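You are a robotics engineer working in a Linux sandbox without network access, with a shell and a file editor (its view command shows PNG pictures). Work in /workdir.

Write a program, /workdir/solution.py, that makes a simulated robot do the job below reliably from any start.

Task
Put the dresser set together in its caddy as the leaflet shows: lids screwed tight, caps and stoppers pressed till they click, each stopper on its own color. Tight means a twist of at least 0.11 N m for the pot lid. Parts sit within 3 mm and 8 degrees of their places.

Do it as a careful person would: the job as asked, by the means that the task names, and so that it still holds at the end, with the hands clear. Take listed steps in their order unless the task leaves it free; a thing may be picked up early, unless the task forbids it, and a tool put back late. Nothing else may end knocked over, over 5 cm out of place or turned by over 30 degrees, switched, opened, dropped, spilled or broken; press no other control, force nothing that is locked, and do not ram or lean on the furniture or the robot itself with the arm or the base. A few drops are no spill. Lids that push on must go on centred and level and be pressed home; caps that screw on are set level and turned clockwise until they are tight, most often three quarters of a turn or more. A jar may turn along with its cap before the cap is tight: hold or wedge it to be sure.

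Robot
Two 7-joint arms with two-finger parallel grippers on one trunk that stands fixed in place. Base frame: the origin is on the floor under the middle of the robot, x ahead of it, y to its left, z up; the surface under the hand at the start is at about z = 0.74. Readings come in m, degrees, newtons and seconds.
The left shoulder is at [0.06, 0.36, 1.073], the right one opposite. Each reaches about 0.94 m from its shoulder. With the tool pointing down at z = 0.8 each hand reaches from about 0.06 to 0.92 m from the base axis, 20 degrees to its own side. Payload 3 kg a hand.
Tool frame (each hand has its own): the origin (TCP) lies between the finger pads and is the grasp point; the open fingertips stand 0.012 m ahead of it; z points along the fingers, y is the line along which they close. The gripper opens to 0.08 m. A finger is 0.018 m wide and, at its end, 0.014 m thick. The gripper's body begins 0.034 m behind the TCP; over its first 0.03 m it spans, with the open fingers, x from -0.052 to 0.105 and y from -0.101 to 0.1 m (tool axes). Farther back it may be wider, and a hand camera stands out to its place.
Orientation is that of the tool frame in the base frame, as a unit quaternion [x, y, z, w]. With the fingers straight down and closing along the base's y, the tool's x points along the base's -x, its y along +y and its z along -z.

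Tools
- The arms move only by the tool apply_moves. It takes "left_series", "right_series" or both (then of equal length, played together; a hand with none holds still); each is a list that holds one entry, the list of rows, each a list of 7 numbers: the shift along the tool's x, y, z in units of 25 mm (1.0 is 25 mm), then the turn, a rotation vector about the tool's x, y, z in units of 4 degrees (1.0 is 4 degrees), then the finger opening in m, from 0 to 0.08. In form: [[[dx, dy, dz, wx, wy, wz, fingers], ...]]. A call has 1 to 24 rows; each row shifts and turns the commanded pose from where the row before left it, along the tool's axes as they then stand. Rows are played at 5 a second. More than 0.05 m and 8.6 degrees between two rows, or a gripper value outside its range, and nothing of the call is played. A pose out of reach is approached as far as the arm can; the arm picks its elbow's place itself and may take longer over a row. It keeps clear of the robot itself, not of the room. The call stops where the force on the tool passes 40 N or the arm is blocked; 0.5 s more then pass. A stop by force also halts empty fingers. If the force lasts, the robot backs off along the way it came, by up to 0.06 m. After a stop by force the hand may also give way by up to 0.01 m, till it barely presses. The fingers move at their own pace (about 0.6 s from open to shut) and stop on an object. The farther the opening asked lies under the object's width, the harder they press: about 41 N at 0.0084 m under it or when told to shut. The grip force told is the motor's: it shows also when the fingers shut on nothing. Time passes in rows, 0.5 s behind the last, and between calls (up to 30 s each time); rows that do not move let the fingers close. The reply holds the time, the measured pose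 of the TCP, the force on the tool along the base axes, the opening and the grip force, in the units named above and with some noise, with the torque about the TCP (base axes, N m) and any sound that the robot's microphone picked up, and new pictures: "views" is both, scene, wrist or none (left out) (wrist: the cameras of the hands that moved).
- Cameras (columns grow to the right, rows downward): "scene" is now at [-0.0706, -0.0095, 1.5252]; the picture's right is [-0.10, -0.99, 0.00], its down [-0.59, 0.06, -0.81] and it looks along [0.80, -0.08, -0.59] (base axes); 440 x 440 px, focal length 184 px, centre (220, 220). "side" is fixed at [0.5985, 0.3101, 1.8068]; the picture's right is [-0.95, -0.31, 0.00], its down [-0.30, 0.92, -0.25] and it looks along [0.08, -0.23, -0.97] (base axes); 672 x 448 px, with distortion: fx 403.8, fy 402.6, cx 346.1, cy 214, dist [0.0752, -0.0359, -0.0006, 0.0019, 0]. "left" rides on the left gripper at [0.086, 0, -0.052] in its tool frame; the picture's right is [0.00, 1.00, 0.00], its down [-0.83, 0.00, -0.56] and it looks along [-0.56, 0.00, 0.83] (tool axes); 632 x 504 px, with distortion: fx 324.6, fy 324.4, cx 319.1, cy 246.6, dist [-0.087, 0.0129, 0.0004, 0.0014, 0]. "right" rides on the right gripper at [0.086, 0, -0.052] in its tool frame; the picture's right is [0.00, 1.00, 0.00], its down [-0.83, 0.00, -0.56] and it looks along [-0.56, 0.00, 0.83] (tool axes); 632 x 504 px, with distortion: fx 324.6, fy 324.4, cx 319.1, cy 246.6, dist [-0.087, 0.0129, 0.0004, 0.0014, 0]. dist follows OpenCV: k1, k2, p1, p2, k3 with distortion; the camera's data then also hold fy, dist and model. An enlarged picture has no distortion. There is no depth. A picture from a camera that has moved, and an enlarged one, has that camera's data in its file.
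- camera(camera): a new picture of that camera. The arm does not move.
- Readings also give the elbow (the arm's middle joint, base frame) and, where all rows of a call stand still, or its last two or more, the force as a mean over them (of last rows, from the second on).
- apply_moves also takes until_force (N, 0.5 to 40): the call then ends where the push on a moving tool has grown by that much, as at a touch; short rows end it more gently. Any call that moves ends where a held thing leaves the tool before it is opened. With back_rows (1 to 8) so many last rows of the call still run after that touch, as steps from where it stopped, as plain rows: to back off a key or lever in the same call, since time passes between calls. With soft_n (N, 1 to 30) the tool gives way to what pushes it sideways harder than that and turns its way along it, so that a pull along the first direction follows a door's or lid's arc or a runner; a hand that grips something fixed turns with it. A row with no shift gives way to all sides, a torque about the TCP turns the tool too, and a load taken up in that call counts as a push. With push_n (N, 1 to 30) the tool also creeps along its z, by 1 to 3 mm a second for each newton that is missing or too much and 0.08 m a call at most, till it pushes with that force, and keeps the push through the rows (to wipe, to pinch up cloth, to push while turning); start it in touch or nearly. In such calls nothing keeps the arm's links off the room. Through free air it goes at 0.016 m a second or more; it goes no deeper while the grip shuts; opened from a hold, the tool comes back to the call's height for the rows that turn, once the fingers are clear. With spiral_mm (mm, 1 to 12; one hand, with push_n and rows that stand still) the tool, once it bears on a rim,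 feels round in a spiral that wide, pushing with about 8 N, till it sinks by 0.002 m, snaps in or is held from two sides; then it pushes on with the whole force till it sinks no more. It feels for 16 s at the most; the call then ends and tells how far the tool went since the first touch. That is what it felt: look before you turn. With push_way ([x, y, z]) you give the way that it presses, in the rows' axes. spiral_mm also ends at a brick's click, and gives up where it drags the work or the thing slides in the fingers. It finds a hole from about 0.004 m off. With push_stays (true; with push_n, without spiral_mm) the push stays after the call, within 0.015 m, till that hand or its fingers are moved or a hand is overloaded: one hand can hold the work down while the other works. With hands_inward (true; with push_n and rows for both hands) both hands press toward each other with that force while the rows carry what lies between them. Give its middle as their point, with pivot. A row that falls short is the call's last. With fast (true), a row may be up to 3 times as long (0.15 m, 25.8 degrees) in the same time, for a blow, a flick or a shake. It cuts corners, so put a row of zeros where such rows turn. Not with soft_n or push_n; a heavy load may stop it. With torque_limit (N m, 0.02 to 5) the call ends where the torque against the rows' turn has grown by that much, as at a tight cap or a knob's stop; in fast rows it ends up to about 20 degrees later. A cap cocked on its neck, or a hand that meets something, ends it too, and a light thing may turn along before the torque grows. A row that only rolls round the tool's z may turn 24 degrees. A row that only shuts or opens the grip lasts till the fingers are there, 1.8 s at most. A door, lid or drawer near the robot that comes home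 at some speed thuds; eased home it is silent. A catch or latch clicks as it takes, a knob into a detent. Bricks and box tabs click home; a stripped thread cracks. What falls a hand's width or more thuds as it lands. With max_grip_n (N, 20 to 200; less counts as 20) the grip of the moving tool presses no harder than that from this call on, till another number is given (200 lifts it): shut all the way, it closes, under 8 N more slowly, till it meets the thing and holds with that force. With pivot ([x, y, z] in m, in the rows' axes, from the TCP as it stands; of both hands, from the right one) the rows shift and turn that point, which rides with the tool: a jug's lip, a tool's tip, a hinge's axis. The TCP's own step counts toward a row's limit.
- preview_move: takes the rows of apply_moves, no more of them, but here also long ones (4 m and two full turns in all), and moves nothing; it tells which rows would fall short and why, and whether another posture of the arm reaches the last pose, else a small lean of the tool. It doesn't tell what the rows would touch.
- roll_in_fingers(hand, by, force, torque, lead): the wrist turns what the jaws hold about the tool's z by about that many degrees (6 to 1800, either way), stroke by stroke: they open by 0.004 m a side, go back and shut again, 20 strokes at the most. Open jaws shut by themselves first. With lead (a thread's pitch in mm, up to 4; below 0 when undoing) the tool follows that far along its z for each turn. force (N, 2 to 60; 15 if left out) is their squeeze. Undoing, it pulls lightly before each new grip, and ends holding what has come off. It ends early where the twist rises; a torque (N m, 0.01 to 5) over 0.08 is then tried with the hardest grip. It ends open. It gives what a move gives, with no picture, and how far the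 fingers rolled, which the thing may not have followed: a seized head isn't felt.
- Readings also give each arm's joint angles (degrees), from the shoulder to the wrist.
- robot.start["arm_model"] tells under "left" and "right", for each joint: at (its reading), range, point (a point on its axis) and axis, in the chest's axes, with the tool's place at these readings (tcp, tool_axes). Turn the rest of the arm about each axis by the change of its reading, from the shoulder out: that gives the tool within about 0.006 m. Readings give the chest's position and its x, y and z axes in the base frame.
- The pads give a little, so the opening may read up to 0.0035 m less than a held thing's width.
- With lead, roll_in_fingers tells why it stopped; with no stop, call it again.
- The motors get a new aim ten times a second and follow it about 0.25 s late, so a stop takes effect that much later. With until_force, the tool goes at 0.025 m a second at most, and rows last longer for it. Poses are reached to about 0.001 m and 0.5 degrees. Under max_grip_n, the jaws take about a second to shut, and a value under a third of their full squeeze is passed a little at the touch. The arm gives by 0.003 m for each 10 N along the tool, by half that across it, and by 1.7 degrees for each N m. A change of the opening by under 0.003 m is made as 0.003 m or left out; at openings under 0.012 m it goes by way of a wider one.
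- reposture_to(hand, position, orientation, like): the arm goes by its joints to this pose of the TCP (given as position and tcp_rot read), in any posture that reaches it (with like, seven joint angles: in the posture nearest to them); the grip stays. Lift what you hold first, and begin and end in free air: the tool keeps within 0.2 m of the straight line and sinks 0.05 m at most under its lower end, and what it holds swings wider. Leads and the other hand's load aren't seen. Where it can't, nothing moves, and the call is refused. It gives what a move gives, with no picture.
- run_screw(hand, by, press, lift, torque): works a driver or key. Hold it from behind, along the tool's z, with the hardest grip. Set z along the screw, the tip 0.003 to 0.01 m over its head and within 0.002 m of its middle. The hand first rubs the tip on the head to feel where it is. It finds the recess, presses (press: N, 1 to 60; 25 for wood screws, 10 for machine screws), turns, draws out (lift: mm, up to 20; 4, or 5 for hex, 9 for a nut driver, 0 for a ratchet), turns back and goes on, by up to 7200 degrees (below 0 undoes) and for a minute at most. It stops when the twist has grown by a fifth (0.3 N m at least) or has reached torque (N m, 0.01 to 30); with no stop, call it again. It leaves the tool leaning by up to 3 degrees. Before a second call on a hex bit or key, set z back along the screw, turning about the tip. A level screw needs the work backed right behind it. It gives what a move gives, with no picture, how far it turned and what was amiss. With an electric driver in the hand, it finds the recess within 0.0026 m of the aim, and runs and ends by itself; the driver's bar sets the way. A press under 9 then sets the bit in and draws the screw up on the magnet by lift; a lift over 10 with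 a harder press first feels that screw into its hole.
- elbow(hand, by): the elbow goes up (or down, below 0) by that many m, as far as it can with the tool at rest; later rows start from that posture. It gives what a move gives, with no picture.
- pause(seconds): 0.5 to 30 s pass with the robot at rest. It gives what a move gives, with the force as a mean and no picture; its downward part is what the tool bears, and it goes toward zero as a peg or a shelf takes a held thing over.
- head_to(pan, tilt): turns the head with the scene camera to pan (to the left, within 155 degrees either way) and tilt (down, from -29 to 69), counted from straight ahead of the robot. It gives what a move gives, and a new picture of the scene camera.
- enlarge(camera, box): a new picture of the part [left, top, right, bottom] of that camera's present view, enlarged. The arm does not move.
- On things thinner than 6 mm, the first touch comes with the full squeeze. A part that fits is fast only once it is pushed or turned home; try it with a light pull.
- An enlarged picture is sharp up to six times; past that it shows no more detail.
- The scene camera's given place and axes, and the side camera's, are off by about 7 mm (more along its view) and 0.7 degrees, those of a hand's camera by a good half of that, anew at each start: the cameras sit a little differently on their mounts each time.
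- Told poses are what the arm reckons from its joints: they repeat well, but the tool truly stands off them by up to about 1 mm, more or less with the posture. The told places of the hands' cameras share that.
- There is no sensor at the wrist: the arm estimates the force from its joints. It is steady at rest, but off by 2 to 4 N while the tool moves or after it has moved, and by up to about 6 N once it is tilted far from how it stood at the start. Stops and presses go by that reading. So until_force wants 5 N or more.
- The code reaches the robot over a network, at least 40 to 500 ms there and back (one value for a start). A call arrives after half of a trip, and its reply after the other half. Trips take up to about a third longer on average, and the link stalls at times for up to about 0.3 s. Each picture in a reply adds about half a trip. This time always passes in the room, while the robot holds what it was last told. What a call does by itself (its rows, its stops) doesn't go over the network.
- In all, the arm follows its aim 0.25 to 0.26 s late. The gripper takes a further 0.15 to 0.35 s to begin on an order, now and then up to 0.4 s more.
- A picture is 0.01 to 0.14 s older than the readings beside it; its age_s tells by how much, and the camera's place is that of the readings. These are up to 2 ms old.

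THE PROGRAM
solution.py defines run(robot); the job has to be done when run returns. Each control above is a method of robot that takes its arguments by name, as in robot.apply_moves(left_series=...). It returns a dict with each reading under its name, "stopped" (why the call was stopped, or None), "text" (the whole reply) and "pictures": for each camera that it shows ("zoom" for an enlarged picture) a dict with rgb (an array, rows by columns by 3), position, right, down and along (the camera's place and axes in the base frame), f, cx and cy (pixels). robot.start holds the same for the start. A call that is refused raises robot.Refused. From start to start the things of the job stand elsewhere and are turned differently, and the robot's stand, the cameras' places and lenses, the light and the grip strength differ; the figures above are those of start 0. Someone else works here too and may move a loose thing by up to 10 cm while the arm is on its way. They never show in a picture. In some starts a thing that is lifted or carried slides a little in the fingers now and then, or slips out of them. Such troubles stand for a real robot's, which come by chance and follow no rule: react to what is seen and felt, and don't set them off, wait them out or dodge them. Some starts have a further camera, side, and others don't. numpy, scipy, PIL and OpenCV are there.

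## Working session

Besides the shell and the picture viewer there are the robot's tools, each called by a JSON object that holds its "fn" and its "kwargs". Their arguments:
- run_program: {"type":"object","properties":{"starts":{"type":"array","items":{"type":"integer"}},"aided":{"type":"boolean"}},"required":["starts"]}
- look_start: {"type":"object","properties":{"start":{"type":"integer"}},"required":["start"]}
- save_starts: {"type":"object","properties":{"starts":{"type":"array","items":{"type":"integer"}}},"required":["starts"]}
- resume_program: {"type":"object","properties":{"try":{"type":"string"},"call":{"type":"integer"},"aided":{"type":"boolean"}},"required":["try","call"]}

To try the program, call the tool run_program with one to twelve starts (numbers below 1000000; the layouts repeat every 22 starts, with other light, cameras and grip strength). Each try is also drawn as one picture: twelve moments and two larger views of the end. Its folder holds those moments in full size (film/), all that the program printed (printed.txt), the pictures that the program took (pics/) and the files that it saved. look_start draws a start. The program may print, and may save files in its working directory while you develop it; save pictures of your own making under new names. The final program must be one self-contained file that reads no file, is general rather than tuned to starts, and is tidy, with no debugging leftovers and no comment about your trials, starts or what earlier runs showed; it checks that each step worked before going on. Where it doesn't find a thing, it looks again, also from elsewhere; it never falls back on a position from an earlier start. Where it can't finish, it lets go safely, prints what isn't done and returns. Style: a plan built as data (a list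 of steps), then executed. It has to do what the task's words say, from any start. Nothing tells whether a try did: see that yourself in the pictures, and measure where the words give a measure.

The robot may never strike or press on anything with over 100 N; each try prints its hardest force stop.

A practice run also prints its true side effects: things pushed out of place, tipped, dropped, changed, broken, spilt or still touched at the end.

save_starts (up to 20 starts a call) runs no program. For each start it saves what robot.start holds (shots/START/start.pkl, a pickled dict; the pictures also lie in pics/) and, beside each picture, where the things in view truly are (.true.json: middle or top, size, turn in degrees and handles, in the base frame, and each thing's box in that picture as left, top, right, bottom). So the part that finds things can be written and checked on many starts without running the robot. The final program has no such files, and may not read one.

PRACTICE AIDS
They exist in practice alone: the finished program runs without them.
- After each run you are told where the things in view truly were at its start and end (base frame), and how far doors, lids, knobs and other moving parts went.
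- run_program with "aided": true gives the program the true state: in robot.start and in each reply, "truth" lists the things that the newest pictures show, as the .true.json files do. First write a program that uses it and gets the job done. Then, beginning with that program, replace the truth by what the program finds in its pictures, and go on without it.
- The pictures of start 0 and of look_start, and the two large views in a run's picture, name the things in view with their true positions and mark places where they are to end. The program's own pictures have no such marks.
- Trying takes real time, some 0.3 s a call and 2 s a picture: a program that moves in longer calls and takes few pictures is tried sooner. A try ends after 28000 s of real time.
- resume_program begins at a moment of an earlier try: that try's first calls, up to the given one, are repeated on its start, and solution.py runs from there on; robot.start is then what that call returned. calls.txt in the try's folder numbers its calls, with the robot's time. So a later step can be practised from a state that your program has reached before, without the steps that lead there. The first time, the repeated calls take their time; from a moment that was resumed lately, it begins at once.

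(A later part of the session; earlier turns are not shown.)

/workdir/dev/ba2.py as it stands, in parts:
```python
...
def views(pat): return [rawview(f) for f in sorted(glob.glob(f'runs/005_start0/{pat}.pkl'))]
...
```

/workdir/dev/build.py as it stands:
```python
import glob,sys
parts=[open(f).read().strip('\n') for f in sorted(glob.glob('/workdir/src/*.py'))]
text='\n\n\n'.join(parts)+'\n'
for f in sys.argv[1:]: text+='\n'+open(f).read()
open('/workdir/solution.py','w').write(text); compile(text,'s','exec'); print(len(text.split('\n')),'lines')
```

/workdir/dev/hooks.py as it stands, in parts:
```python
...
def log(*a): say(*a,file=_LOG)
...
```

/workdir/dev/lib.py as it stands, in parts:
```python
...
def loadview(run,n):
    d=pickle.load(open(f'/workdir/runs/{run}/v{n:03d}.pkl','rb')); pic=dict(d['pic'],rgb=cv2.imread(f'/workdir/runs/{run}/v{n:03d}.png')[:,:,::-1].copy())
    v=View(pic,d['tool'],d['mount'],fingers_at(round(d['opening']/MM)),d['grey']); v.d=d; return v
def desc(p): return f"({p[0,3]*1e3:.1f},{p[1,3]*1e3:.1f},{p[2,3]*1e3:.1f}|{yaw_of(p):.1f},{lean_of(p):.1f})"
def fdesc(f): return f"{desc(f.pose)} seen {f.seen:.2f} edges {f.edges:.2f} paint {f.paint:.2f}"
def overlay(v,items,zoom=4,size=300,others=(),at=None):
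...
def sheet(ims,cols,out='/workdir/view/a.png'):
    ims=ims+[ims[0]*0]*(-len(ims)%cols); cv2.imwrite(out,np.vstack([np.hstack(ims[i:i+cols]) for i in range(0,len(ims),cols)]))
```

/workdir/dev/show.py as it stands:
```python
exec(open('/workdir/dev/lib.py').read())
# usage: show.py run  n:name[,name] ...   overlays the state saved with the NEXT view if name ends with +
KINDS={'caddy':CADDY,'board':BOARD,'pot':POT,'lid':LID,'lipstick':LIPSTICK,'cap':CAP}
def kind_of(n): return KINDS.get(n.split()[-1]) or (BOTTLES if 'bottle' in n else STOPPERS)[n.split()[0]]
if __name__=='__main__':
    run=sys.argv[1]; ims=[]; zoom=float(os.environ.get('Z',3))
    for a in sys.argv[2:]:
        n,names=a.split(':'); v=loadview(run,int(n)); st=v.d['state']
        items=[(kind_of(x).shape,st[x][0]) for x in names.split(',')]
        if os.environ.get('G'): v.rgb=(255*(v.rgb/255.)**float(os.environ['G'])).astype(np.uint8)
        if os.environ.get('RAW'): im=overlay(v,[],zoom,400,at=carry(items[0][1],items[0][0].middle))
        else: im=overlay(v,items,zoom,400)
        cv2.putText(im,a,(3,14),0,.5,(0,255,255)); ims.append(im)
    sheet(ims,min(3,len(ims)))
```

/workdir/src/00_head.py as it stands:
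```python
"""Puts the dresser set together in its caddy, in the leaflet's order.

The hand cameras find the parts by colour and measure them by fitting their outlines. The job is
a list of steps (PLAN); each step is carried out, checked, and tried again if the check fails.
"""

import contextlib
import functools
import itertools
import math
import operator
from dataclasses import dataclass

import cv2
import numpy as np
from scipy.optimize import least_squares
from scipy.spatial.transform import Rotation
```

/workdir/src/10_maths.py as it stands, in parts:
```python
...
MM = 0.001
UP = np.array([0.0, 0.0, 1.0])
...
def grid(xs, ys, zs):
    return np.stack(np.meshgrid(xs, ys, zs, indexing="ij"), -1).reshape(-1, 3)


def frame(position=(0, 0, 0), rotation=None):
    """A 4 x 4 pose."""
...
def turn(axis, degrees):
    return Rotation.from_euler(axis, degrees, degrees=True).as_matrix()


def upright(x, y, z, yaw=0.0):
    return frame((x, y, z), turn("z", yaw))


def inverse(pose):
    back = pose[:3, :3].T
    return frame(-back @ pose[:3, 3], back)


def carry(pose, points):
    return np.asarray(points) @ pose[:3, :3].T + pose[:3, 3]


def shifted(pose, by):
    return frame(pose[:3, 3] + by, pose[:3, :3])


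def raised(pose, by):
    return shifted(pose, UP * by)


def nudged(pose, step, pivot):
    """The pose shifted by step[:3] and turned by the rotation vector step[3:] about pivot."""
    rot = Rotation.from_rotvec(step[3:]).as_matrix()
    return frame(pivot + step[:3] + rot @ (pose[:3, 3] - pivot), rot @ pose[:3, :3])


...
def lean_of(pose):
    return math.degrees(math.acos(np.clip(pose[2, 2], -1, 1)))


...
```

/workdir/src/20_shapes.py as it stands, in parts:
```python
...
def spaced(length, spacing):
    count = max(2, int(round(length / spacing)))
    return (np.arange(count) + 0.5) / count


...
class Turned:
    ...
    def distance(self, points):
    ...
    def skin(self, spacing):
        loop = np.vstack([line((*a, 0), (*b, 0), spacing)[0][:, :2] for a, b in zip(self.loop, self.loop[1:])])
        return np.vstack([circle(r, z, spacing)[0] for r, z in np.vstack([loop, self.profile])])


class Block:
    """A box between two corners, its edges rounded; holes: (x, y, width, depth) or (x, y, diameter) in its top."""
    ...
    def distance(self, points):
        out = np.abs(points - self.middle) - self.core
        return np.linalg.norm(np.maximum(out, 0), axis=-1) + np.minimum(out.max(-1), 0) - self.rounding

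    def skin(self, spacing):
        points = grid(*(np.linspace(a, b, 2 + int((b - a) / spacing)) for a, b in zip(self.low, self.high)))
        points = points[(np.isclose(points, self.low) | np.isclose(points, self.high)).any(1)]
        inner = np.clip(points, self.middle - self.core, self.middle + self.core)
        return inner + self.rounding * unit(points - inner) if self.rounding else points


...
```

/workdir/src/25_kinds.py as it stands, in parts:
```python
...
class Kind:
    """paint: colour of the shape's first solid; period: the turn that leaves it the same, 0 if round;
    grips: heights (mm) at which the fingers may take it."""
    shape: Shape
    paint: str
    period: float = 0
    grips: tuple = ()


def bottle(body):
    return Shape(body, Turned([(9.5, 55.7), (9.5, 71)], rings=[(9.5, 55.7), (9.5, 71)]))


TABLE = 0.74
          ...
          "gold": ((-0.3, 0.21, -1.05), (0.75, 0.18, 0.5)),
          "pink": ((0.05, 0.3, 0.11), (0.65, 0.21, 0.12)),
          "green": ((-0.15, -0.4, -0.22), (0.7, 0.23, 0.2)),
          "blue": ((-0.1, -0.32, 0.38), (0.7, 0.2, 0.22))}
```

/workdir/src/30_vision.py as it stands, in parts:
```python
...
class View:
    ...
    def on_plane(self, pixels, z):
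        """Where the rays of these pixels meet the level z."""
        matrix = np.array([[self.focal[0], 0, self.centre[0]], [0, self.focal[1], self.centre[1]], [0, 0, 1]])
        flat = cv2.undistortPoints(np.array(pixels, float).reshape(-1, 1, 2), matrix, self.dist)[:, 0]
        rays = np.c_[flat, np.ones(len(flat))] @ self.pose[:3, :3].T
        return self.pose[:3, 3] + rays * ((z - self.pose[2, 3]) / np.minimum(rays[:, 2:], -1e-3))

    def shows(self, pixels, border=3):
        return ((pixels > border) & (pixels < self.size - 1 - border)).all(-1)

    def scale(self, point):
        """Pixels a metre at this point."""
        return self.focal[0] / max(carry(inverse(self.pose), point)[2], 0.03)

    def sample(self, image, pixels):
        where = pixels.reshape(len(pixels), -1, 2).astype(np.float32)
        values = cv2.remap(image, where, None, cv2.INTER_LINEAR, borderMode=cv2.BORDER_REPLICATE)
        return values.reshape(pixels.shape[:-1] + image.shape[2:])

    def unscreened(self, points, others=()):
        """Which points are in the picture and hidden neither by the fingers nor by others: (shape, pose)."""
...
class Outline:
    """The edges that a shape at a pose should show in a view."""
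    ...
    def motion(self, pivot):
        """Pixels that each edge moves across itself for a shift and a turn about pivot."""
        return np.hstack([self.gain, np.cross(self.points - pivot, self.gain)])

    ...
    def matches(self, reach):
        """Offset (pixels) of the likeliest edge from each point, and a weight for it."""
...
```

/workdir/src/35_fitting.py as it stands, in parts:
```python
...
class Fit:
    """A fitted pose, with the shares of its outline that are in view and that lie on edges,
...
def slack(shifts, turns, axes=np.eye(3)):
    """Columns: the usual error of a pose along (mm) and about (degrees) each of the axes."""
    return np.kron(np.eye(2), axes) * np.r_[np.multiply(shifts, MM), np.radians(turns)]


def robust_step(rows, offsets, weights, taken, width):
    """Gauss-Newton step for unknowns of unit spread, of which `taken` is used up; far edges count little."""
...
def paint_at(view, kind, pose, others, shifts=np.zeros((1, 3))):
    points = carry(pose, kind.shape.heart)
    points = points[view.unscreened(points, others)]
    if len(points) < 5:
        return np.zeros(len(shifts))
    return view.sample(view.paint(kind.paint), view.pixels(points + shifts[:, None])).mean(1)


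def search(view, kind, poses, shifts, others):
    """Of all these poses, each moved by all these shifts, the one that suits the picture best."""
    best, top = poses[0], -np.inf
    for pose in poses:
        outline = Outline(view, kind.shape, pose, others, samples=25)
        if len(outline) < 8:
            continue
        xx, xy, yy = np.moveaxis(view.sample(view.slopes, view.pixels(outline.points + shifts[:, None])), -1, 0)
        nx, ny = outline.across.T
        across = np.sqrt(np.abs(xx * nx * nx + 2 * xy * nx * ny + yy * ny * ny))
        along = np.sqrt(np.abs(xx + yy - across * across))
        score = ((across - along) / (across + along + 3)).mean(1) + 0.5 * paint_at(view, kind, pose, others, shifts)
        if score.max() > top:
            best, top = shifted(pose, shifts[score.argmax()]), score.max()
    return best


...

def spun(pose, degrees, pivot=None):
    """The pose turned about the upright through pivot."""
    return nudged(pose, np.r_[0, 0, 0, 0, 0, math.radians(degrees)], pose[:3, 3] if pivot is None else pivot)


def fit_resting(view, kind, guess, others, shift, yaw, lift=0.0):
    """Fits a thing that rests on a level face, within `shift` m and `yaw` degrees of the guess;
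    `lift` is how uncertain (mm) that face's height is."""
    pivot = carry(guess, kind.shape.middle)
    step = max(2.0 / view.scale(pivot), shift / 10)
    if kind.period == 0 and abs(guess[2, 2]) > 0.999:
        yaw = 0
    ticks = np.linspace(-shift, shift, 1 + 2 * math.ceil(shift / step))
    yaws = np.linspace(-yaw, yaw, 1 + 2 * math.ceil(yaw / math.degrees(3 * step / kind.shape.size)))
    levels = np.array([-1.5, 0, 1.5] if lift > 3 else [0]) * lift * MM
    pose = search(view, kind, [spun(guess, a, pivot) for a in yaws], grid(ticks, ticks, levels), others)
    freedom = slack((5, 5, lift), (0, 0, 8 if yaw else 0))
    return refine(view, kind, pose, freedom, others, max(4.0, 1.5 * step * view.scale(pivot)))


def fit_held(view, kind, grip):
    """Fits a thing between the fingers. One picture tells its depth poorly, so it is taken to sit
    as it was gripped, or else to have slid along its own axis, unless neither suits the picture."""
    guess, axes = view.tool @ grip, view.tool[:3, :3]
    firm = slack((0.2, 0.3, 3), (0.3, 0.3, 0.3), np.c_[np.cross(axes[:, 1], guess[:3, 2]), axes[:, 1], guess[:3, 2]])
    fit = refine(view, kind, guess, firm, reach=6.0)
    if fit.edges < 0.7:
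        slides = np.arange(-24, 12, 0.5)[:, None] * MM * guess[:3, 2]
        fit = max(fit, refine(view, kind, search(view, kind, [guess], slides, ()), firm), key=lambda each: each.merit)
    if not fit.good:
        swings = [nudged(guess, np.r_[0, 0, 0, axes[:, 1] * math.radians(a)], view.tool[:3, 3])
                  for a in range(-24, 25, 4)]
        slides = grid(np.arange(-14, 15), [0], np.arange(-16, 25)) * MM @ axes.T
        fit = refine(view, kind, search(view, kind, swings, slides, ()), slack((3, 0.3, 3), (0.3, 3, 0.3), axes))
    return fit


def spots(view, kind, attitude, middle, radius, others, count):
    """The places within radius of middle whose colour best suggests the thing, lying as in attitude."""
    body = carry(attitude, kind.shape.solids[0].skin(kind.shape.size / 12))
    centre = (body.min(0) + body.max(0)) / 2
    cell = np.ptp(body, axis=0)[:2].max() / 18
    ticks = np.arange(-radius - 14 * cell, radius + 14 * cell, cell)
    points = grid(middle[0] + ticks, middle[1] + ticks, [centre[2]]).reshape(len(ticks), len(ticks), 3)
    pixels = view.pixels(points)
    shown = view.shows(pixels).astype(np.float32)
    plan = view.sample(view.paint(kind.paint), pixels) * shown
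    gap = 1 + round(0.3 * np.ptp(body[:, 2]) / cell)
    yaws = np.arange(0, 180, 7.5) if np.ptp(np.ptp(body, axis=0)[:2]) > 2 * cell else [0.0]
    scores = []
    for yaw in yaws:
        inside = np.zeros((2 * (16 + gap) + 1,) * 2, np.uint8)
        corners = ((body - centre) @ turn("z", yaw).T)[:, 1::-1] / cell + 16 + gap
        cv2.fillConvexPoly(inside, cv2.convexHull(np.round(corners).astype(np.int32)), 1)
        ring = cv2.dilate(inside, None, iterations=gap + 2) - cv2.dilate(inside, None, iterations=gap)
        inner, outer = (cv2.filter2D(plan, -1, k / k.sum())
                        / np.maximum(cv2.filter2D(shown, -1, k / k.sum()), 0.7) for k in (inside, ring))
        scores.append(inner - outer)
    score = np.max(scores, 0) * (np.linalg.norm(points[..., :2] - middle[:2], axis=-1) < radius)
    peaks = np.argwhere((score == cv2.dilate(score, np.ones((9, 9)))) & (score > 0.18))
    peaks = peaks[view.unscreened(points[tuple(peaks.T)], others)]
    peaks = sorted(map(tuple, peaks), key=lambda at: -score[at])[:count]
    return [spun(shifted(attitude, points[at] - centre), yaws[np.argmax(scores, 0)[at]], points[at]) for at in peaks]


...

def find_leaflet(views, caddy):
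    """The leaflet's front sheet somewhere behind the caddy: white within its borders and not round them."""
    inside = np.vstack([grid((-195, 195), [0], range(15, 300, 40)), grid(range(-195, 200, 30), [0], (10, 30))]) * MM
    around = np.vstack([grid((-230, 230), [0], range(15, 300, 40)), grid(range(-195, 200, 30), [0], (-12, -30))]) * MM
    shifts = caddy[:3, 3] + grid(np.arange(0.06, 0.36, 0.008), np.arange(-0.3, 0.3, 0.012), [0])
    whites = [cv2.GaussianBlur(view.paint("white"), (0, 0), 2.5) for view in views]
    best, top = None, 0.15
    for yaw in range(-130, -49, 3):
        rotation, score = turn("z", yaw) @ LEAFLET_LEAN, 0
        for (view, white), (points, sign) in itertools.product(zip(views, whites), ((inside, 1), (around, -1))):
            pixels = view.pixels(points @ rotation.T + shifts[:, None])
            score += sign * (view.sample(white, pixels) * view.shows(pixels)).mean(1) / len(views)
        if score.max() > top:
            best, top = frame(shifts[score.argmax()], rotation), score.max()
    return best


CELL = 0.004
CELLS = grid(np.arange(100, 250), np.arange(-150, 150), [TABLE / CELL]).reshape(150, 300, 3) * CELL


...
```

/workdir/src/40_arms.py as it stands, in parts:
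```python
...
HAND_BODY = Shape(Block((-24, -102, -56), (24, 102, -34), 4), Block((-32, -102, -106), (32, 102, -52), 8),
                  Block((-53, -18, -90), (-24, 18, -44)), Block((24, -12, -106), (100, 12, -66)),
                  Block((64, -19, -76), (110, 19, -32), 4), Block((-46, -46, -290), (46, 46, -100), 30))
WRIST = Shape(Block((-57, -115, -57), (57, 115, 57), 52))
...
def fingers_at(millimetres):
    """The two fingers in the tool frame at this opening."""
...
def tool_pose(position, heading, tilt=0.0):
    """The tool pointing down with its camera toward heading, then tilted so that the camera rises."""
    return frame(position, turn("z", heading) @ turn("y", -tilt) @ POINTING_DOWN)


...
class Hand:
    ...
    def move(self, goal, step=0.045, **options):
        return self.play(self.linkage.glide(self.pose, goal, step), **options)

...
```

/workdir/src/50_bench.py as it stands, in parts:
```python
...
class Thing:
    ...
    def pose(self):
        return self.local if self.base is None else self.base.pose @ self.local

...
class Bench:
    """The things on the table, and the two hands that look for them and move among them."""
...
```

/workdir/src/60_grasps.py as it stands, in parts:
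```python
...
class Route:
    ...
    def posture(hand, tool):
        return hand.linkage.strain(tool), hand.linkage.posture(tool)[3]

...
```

View /workdir/view/a.png

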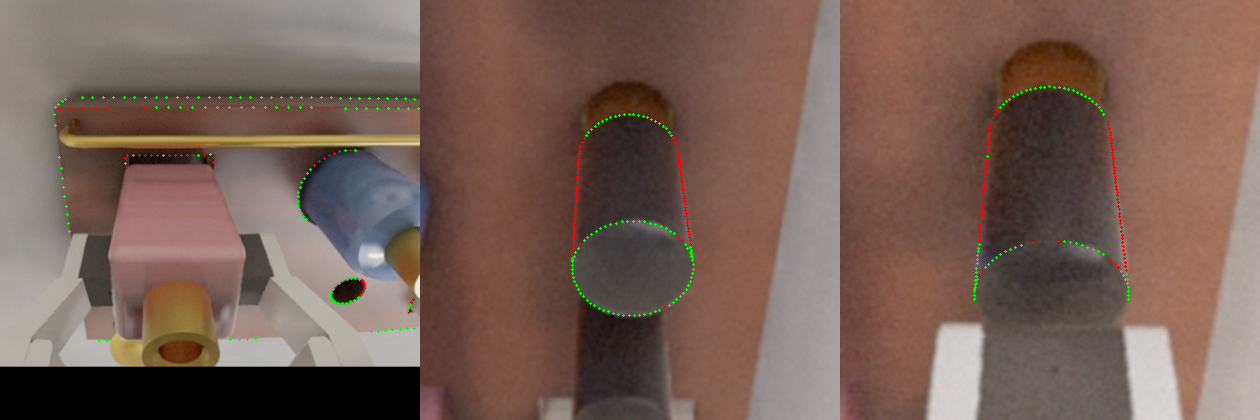

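```bash
cd /workdir && cat > dev/x4.py <<'E'
def run(robot):
    b=Bench(robot); h=b.hands[1]; h.fingers=0.03
    def model(p): return -min((s.skin@p[2,:3]).min() for s in (fingers_at(30),HAND_BODY))*1e3
    for heading,tilts in ((90,(0,45,52,60,70,80,88)),(-90,(-20,-30,-40,-50,-60))):
        h.move(raised(h.pose,0.95-h.pose[2,3])); h.move(tool_pose((0.72,-0.45,0.95),heading,0))
        for t in tilts:
            p=tool_pose((0.72,-0.45,TABLE+0.11),heading,t); h.move(p); m=model(p)
            h.move(raised(p,-0.11+m*MM+0.012),step=0.02)
            st=h.move(raised(h.pose,-0.04),step=0.002,until_force=6)
            print(t,f"model {m:.1f} touch {(h.pose[2,3]-TABLE)*1e3:.1f} lean {180-lean_of(h.pose):.1f}",bool(st),np.round(h.linkage.posture(h.pose)[1:],2),h.reply['right_joint angles'])
            h.move(raised(h.pose,TABLE+0.11-h.pose[2,3]))
E
python dev/build.py dev/x4.py
```

```text
1568 lines
```

{"fn": "run_program", "kwargs": {"starts": [15], "aided": true}}

```text
start 15: the program ran to its end; ended at 92 s after 53 calls; force stops 0; side effects: none; picture: runs/017_start15/film.png
truly, at the start (base frame, m): dresser caddy middle [0.774, 0.015, 0.764], turned -106.0 degrees; scent bottle middle [0.751, 0.312, 0.775], turned -121.0 degrees; scent bottle middle [0.859, 0.409, 0.775], turned -90.0 degrees; scent bottle middle [0.945, 0.206, 0.775], turned -95.0 degrees; cream pot middle [0.616, 0.222, 0.76], turned -102.0 degrees; open lipstick middle [0.744, -0.202, 0.773], turned -98.0 degrees; cream pot middle [0.658, 0.313, 0.76], turned -88.0 degrees; open lipstick middle [0.738, -0.245, 0.773], turned -98.0 degrees; bottle stopper middle [0.668, -0.308, 0.765], turned -98.0 degrees; bottle stopper middle [0.682, -0.209, 0.765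], turned -98.0 degrees; bottle stopper middle [0.675, -0.258, 0.765], turned -98.0 degrees; pot lid middle [0.888, -0.182, 0.748], turned -60.0 degrees; lipstick cap middle [0.731, -0.289, 0.763], turned -98.0 degrees; pot lid middle [0.819, -0.343, 0.748], turned -91.0 degrees; lipstick cap middle [0.725, -0.332, 0.763], turned -98.0 degrees; stopper board middle [0.705, -0.263, 0.748], turned -98.0 degrees
truly, at the end (base frame, m): dresser caddy middle [0.774, 0.015, 0.764], turned -106.0 degrees; scent bottle middle [0.751, 0.312, 0.775], turned -121.0 degrees; scent bottle middle [0.859, 0.409, 0.775], turned -90.0 degrees; scent bottle middle [0.945, 0.206, 0.775], turned -95.0 degrees; cream pot middle [0.616, 0.222, 0.76], turned -102.0 degrees; open lipstick middle [0.744, -0.202, 0.773], turned -98.0 degrees; cream pot middle [0.658, 0.313, 0.76], turned -88.0 degrees; open lipstick middle [0.738, -0.245, 0.773], turned -98.0 degrees; bottle stopper middle [0.668, -0.308, 0.765], turned -98.0 degrees; bottle stopper middle [0.682, -0.209, 0.765], turned -98.0 degrees; bottle stopper middle [0.675, -0.258, 0.765], turned -98.0 degrees; pot lid middle [0.888, -0.182, 0.748], turned -60.0 degrees; lipstick cap middle [0.731, -0.289, 0.763], turned -98.0 degrees; pot lid middle [0.819, -0.343, 0.748], turned -91.0 degrees; lipstick cap middle [0.725, -0.332, 0.763], turned -98.0 degrees; stopper board middle [0.705, -0.263, 0.748], turned -98.0 degrees
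0 model 11.0 touch 12.1 lean 0.4 True [ 0.13 35.32 82.86] [0.6, 48.2, -9.0, 96.9, 10.8, 35.8, 75.9]
45 model 14.1 touch 14.5 lean 45.1 True [ 0.08 68.18 43.49] [-23.4, 57.5, 7.6, 81.0, 40.0, 65.2, 46.2]
52 model 14.7 touch 14.2 lean 52.2 True [7.000e-02 7.442e+01 4.166e+01] [-26.0, 60.7, 9.2, 77.3, 42.8, 70.8, 44.7]
60 model 23.9 touch 21.9 lean 60.0 True [5.000e-02 8.230e+01 4.087e+01] [-28.9, 64.0, 10.9, 72.9, 45.2, 77.8, 44.0]
70 model 34.8 touch 32.6 lean 69.9 True [4.000e-02 9.154e+01 4.089e+01] [-31.8, 68.8, 13.4, 67.0, 48.1, 86.2, 44.4]
80 model 44.6 touch 42.7 lean 80.0 True [3.0000e-02 1.0083e+02 4.2100e+01] [-34.5, 74.5, 16.3, 60.5, 51.0, 94.2, 45.6]
88 model 51.4 touch 49.6 lean 87.7 True [2.0000e-02 1.0739e+02 4.3700e+01] [-36.0, 79.5, 18.7, 55.0, 53.2, 100.1, 47.3]
-20 model 13.4 touch 14.2 lean 20.2 True [ 1.1000e-01  4.5870e+01 -1.2229e+02] [-33.5, 53.3, 25.2, 93.2, -0.9, 42.1, -105.6]
-30 model 25.7 touch 14.5 lean 30.0 True [ 1.0000e-01  5.4230e+01 -1.2969e+02] [-38.4, 57.1, 29.6, 89.5, 5.1, 47.7, -112.8]
-40 model 44.5 touch 22.0 lean 39.3 True [ 9.0000e-02  6.2520e+01 -1.3391e+02] [-42.3, 60.3, 33.1, 86.4, 10.2, 53.4, -117.3]
-50 model 62.0 touch 40.4 lean 49.5 True [ 8.000e-02  7.245e+01 -1.368e+02] [-46.3, 63.1, 36.7, 83.1, 15.0, 60.8, -121.0]
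-60 model 77.7 touch 58.9 lean 59.7 True [ 6.0000e-02  8.2690e+01 -1.3757e+02] [-48.9, 66.9, 39.6, 78.6, 19.0, 69.2, -122.5]
```

```bash
cd /workdir && cp -r src /tmp/src_016 && cat > dev/ed.py <<'E'
def sub(f,a,b):
    f='/workdir/src/'+f if '/' not in f else f
    s=open(f).read(); assert s.count(a)==1,(f,a,s.count(a)); open(f,'w').write(s.replace(a,b))
def cut(f,a,b,new):
    """replace from the start of a up to (not including) b; b None = end of file"""
    f='/workdir/src/'+f if '/' not in f else f
    s=open(f).read(); assert s.count(a)==1,(f,a,s.count(a)); i=s.index(a); j=len(s) if b is None else s.index(b,i+1)
    open(f,'w').write(s[:i]+new+s[j:])
E
python - <<'E'
exec(open('/workdir/dev/ed.py').read())
sub('00_head.py','from scipy.optimize import least_squares\n','from scipy.optimize import least_squares\nfrom scipy.spatial import ConvexHull\n')
sub('25_kinds.py','''          "pink": ((0.05, 0.3, 0.11), (0.65, 0.21, 0.12)),
          "green": ((-0.15, -0.4, -0.22), (0.7, 0.23, 0.2)),
          "blue": ((-0.1, -0.32, 0.38), (0.7, 0.2, 0.22))}''','''          "pink": ((-0.05, 0.35, 0.1), (0.75, 0.24, 0.13)),
          "green": ((-0.3, -0.37, -0.25), (0.85, 0.24, 0.22)),
          "blue": ((-0.2, -0.28, 0.34), (0.8, 0.21, 0.23))}''')
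sub('40_arms.py','''Block((24, -12, -106), (100, 12, -66)),
                  Block((64, -19, -76), (110, 19, -32), 4), Block((-46, -46, -290), (46, 46, -100), 30))''','''Block((24, -21, -106), (105, 21, -52), 6),
                  Block((64, -19, -76), (86, 19, -40), 2), Block((-46, -46, -290), (46, 46, -100), 30))''')
cut('35_fitting.py','def search(view, kind, poses','def spun(','''def search(views, kind, poses, shifts, others):
    """Each of these poses moved by the shift that suits the pictures best; the best suited first."""
    def suits(view, pose):
        outline = Outline(view, kind.shape, pose, others, samples=25)
        if len(outline) < 8:
            return np.zeros(len(shifts))
        xx, xy, yy = np.moveaxis(view.sample(view.slopes, view.pixels(outline.points + shifts[:, None])), -1, 0)
        nx, ny = outline.across.T
        across = np.sqrt(np.abs(xx * nx * nx + 2 * xy * nx * ny + yy * ny * ny))
        along = np.sqrt(np.abs(xx + yy - across * across))
        return ((across - along) / (across + along + 3)).mean(1) + 0.5 * paint_at(view, kind, pose, others, shifts)

    scores = np.array([sum(suits(view, pose) for view in views) for pose in poses])
    return [shifted(poses[k], shifts[scores[k].argmax()]) for k in np.argsort(-scores.max(1))]


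def refine(views, kind, guess, freedom, others=(), reach=5.0):
    """Fits the outline to the pictures' edges, from a guess that is within `reach` pixels."""
    pose, pivot, taken = guess, carry(guess, kind.shape.middle), np.zeros(freedom.shape[1])
    for pixels in np.geomspace(reach, 1.8, 4):
        outlines = [Outline(view, kind.shape, pose, others) for view in views]
        shown = [outline for outline in outlines if len(outline) >= 12]
        if not shown:
            return Fit(guess)
        offsets, weights = np.hstack([outline.matches(pixels) for outline in shown])
        rows = np.vstack([outline.motion(pivot) for outline in shown]) @ freedom
        step = robust_step(rows, offsets, weights, taken, 0.45 * pixels)
        taken += step
        pose = nudged(guess, freedom @ taken, pivot)
    tolerance = 0.8 + 0.15 * MM * views[0].scale(pivot)
    edges = np.mean((np.abs(offsets - rows @ step) < tolerance) & (weights > 0.1))
    paint = np.mean([paint_at(outline.view, kind, pose, others)[0] for outline in shown])
    return Fit(pose, len(rows) / sum(outline.total for outline in outlines), edges, paint)


def best_fit(fits):
    return max(fits, key=lambda fit: fit.merit)


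''')
sub('35_fitting.py','''    pose = search(view, kind, [spun(guess, a, pivot) for a in yaws], grid(ticks, ticks, levels), others)
    freedom = slack((5, 5, lift), (0, 0, 8 if yaw else 0))
    return refine(view, kind, pose, freedom, others, max(4.0, 1.5 * step * view.scale(pivot)))
''','''    found = search([view], kind, [spun(guess, a, pivot) for a in yaws], grid(ticks, ticks, levels), others)[0]
    freedom, reach = slack((5, 5, lift), (0, 0, 8 if yaw else 0)), max(4.0, 1.5 * step * view.scale(pivot))
    return best_fit(refine([view], kind, pose, freedom, others, reach) for pose in (found, guess))
''')
sub('35_fitting.py','fit = refine(view, kind, guess, firm, reach=6.0)','fit = refine([view], kind, guess, firm, reach=6.0)')
sub('35_fitting.py','fit = max(fit, refine(view, kind, search(view, kind, [guess], slides, ()), firm), key=lambda each: each.merit)','fit = best_fit([fit, refine([view], kind, search([view], kind, [guess], slides, ())[0], firm)])')
sub('35_fitting.py','''        fit = refine(view, kind, search(view, kind, swings, slides, ()), slack((3, 0.3, 3), (0.3, 3, 0.3), axes))
    return fit
''','''        loose = slack((3, 0.3, 3), (0.3, 3, 0.3), axes)
        fit = refine([view], kind, search([view], kind, swings, slides, ())[0], loose)
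    return fit
''')
cut('35_fitting.py','def spots(view, kind, attitude','def find_leaflet(','''def spots(view, kind, others, count=4):
    """The poses on the table whose colour best suggests the thing, standing upright."""
    middle, radius = view.on_plane([view.centre], TABLE)[0], 0.4
    body = kind.shape.solids[0].skin(kind.shape.size / 12)
    centre = (body.min(0) + body.max(0)) / 2
    cell = np.ptp(body, axis=0)[:2].max() / 18
    ticks = np.arange(-radius - 14 * cell, radius + 14 * cell, cell)
    points = grid(middle[0] + ticks, middle[1] + ticks, [TABLE + centre[2]]).reshape(len(ticks), len(ticks), 3)
    pixels = view.pixels(points)
    shown = view.shows(pixels).astype(np.float32)
    plan = view.sample(view.paint(kind.paint), pixels) * shown
    gap = 1 + round(0.3 * np.ptp(body[:, 2]) / cell)
    yaws = np.arange(0, 180, 7.5) if np.ptp(np.ptp(body, axis=0)[:2]) > 2 * cell else [0.0]
    scores = []
    for yaw in yaws:
        inside = np.zeros((2 * (16 + gap) + 1,) * 2, np.uint8)
        corners = ((body - centre) @ turn("z", yaw).T)[:, 1::-1] / cell + 16 + gap
        cv2.fillConvexPoly(inside, cv2.convexHull(np.round(corners).astype(np.int32)), 1)
        ring = cv2.dilate(inside, None, iterations=gap + 2) - cv2.dilate(inside, None, iterations=gap)
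        inner, outer = (cv2.filter2D(plan, -1, k / k.sum())
                        / np.maximum(cv2.filter2D(shown, -1, k / k.sum()), 0.7) for k in (inside, ring))
        scores.append(inner - outer)
    score = np.max(scores, 0) * (np.linalg.norm(points[..., :2] - middle[:2], axis=-1) < radius)
    peaks = np.argwhere((score == cv2.dilate(score, np.ones((9, 9)))) & (score > 0.18))
    peaks = peaks[view.unscreened(points[tuple(peaks.T)], others)]
    peaks = sorted(map(tuple, peaks), key=lambda at: -score[at])[:count]
    return [upright(*points[at][:2], TABLE, yaws[np.argmax(scores, 0)[at]]) for at in peaks]


def find(view, kind, others=(), lift=0.0):
    """Good fits of the thing standing upright on the table; the best first."""
    sweep, turns = (8, range(0, kind.period, 180)) if kind.large else (45, range(0, kind.period or 90, 90))
    fits = [best_fit(fit_resting(view, kind, spun(guess, a), others, 14 * MM, sweep, lift) for a in turns)
            for guess in spots(view, kind, others)]
    return sorted((fit for fit in fits if fit.edges > 0.6 and fit.seen > 0.45 and fit.paint > 0.25),
                  key=lambda fit: -fit.merit)


def blobs(views, kind, middle, radius, others, backdrops):
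    """Points within radius of middle at which all the views that see them show the thing's colour,
    leaving aside what may be the colour of the backdrops; the likeliest first."""
    ticks = np.arange(-radius, radius, 5 * MM)
    points = grid(middle[0] + ticks, middle[1] + ticks, TABLE + np.arange(8, 70, 5) * MM)
    body = kind.shape.solids[0]
    thickness, votes = (body.high - body.low).min(), []
    for view in views:
        paint = cv2.GaussianBlur(view.paint(kind.paint), (0, 0), 0.25 * thickness * view.scale(middle))
        votes.append(view.sample(paint, view.pixels(points.reshape(len(ticks), -1, 3))).ravel())
    likely = np.sort(votes, 0)[-2] > 0.1
    points, votes = points[likely], np.array(votes)[:, likely]
    if not len(points):
        return []
    voting = np.array([view.unscreened(points, others)
                       & view.unscreened(view.on_plane(view.pixels(points), TABLE), backdrops) for view in views])
    count = voting.sum(0)
    score = np.exp((np.log(votes + 0.02) * voting).sum(0) / np.maximum(count, 1)) * np.minimum(count - 1, 1.5)
    found = []
    while score.max() > 0.15 and len(found) < 5:
        near = np.linalg.norm(points - points[score.argmax()], axis=1)
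        core = (near < 0.6 * kind.shape.size) & (score > 0.8 * score.max())
        found.append(points[core].mean(0))
        score[near < 0.7 * kind.shape.size] = 0
    return found


def level_attitudes(kind):
    """The ways, but for a turn about the upright, in which a thing can rest on a level face:
    standing, upside down, and lying on its sides."""
    sides = [turn("y", 90) @ turn("z", roll) for roll in range(0, kind.period or 90, 90)]
    return [np.eye(3), turn("y", 180), *sides]


def fit_anyhow(views, kind, point, others):
    """Fits a thing whose coloured part is at about this point, whichever way it lies."""
    body = kind.shape.solids[0]
    centre, shifts = (body.low + body.high) / 2, grid(*[np.linspace(-9, 9, 7)] * 3) * MM
    level = [turn("z", yaw) @ attitude for attitude in level_attitudes(kind)
             for yaw in range(0, 360 if abs(attitude[2, 2]) < 0.5 else kind.period or 1, 10)]
    leaning = [turn("z", yaw) @ turn("y", lean) @ turn("z", roll) for lean in (18, 36, 54, 72, 108, 126, 144, 162)
               for yaw in 360 * spaced(math.sin(math.radians(lean)), 0.05) for roll in range(0, kind.period or 1, 30)]
    fit, free = Fit(frame(point)), slack((5, 5, 5), (12, 12, 12))
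    for rotations in (level, leaning):
        poses = search(views, kind, [frame(point - each @ centre, each) for each in rotations], shifts, others)
        rough = [refine(views, kind, pose, free, others, 7.0) for pose in poses[:12]]
        rough = sorted(rough, key=lambda each: -each.merit)[:4]
        fit = best_fit([fit] + [refine(views, kind, each.pose, free, others, 4.0) for each in rough])
        if fit.edges > 0.8:
            break
    return fit


def tidied(kind, pose):
    """A freely fitted pose, put right where it is nearly level or nearly on the table.
    A round thing is also rolled so that its y axis is level."""
    pivot = carry(pose, kind.shape.middle)
    rotation = pose[:3, :3]
    if not kind.period:
        rotation = turn("z", math.degrees(math.atan2(pose[1, 2], pose[0, 2]))) @ turn("y", lean_of(pose))
    steepest = np.abs(rotation[2]).argmax()
    leveller = Rotation.align_vectors([UP * np.sign(rotation[2, steepest])], [rotation[:, steepest]])[0]
    if leveller.magnitude() < math.radians(5):
        rotation = leveller.as_matrix() @ rotation
    pose = frame(pivot - rotation @ kind.shape.middle, rotation)
    above = carry(pose, kind.shape.skin)[:, 2].min() - TABLE
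    return raised(pose, -above) if above < 2.5 * MM else pose


''')
cut('35_fitting.py','\n\nCELL = 0.004',None,'')
sub('25_kinds.py','''    grips: tuple = ()
''','''    grips: tuple = ()

    @property
    def large(self):
        return self.shape.size > 0.15
''')
E
tail -5 src/35_fitting.py; cat > dev/t_any.py <<'E'
exec(open('/workdir/dev/show.py').read().split("if __name__")[0])
ims=[]
for a in sys.argv[1:]:
    run,ns,name=a.split(':'); V=[loadview(run,int(n)) for n in ns.split(',')]; st=V[-1].d['state']; kind=kind_of(name)
    S={j:(kind_of(j).shape,s[0]) for j,s in st.items() if j not in('leaflet',name) and not s[2]}
    t0=time.time(); mid=V[0].on_plane([V[0].centre-(0,39)],TABLE)[0]
    B=blobs(V,kind,mid,.25,list(S.values()),[x for j,x in S.items() if j not in('caddy','board')]); print(a,f'{time.time()-t0:.1f}s',np.array(B).ravel()*1e3)
    for k,p in enumerate(B[:int(os.environ.get('N',2))]):
        t0=time.time(); near=[x for x in S.values() if x[0].distance(carry(inverse(x[1]),p))<.1]; f=fit_anyhow(V,kind,p,near); print('  ',fdesc(f),desc(tidied(kind,f.pose)),f'{time.time()-t0:.1f}s')
        if k==0 or os.environ.get('ALL'): ims+=[overlay(v,[(kind.shape,f.pose)],float(os.environ.get('Z',2.5)),250,near) for v in V[:3]]
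sheet(ims,6 if len(ims)>3 else 3)
E
python dev/t_any.py "016_start17:69,70,71:pink bottle" "016_start17:72,73,74:pink bottle" "016_start20:91,92,93:left lipstick" "016_start20:94,95,96:left lipstick"
```

```text
            pixels = view.pixels(points @ rotation.T + shifts[:, None])
            score += sign * (view.sample(white, pixels) * view.shows(pixels)).mean(1) / len(views)
        if score.max() > top:
            best, top = frame(shifts[score.argmax()], rotation), score.max()
    return best
016_start17:69,70,71:pink bottle 0.2s [ 797.01  230.31  770.67  977.53  100.6   797.21 1024.1    96.76  756.17  776.72  189.78  808.    770.29  285.25  748.  ]
   (819.3,216.2,759.1|52.1,90.0) seen 1.00 edges 0.99 paint 0.97 (819.3,216.2,759.0|109.9,90.0) 1.7s
   (965.1,89.9,827.2|154.4,160.8) seen 0.84 edges 0.51 paint 0.20 (965.1,89.9,827.2|154.4,160.8) 7.0s
016_start17:72,73,74:pink bottle 0.2s [794.31 230.52 764.99 777.19 196.2  804.54 824.49 292.73 748.38 975.73 104.35 801.65]
   (817.9,217.4,759.9|28.8,90.4) seen 1.00 edges 0.93 paint 0.96 (817.9,217.4,759.0|-36.7,90.0) 1.6s
   (803.0,202.1,812.7|-108.2,144.8) seen 1.00 edges 0.27 paint 0.73 (803.0,202.1,812.7|-108.2,144.8) 8.1s
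016_start20:91,92,93:left lipstick 0.2s [ 699.33 -171.51  759.11  941.27    5.23  768.91  752.63 -103.18  793.91  716.27   69.32  798.    820.4    -7.74  794.96]
   (704.0,-184.1,748.9|177.9,89.2) seen 1.00 edges 0.70 paint 0.51 (704.0,-184.1,749.1|4.7,90.0) 4.3s
   (931.1,2.9,773.9|-169.1,121.4) seen 0.54 edges 0.62 paint 0.44 (931.1,2.9,772.4|-161.6,121.4) 3.1s
016_start20:94,95,96:left lipstick 0.2s [ 700.7  -171.7   753.    758.37 -125.81  794.67  706.15   81.41  791.33  745.04 -333.03  760.5 ]
   (705.0,-183.6,747.8|112.7,88.4) seen 1.00 edges 0.57 paint 0.57 (705.0,-183.6,749.1|80.1,90.0) 4.4s
   (747.6,-132.4,800.4|-75.6,142.3) seen 0.18 edges 0.69 paint 0.99 (747.6,-132.4,800.4|-81.8,142.3) 4.2s
```

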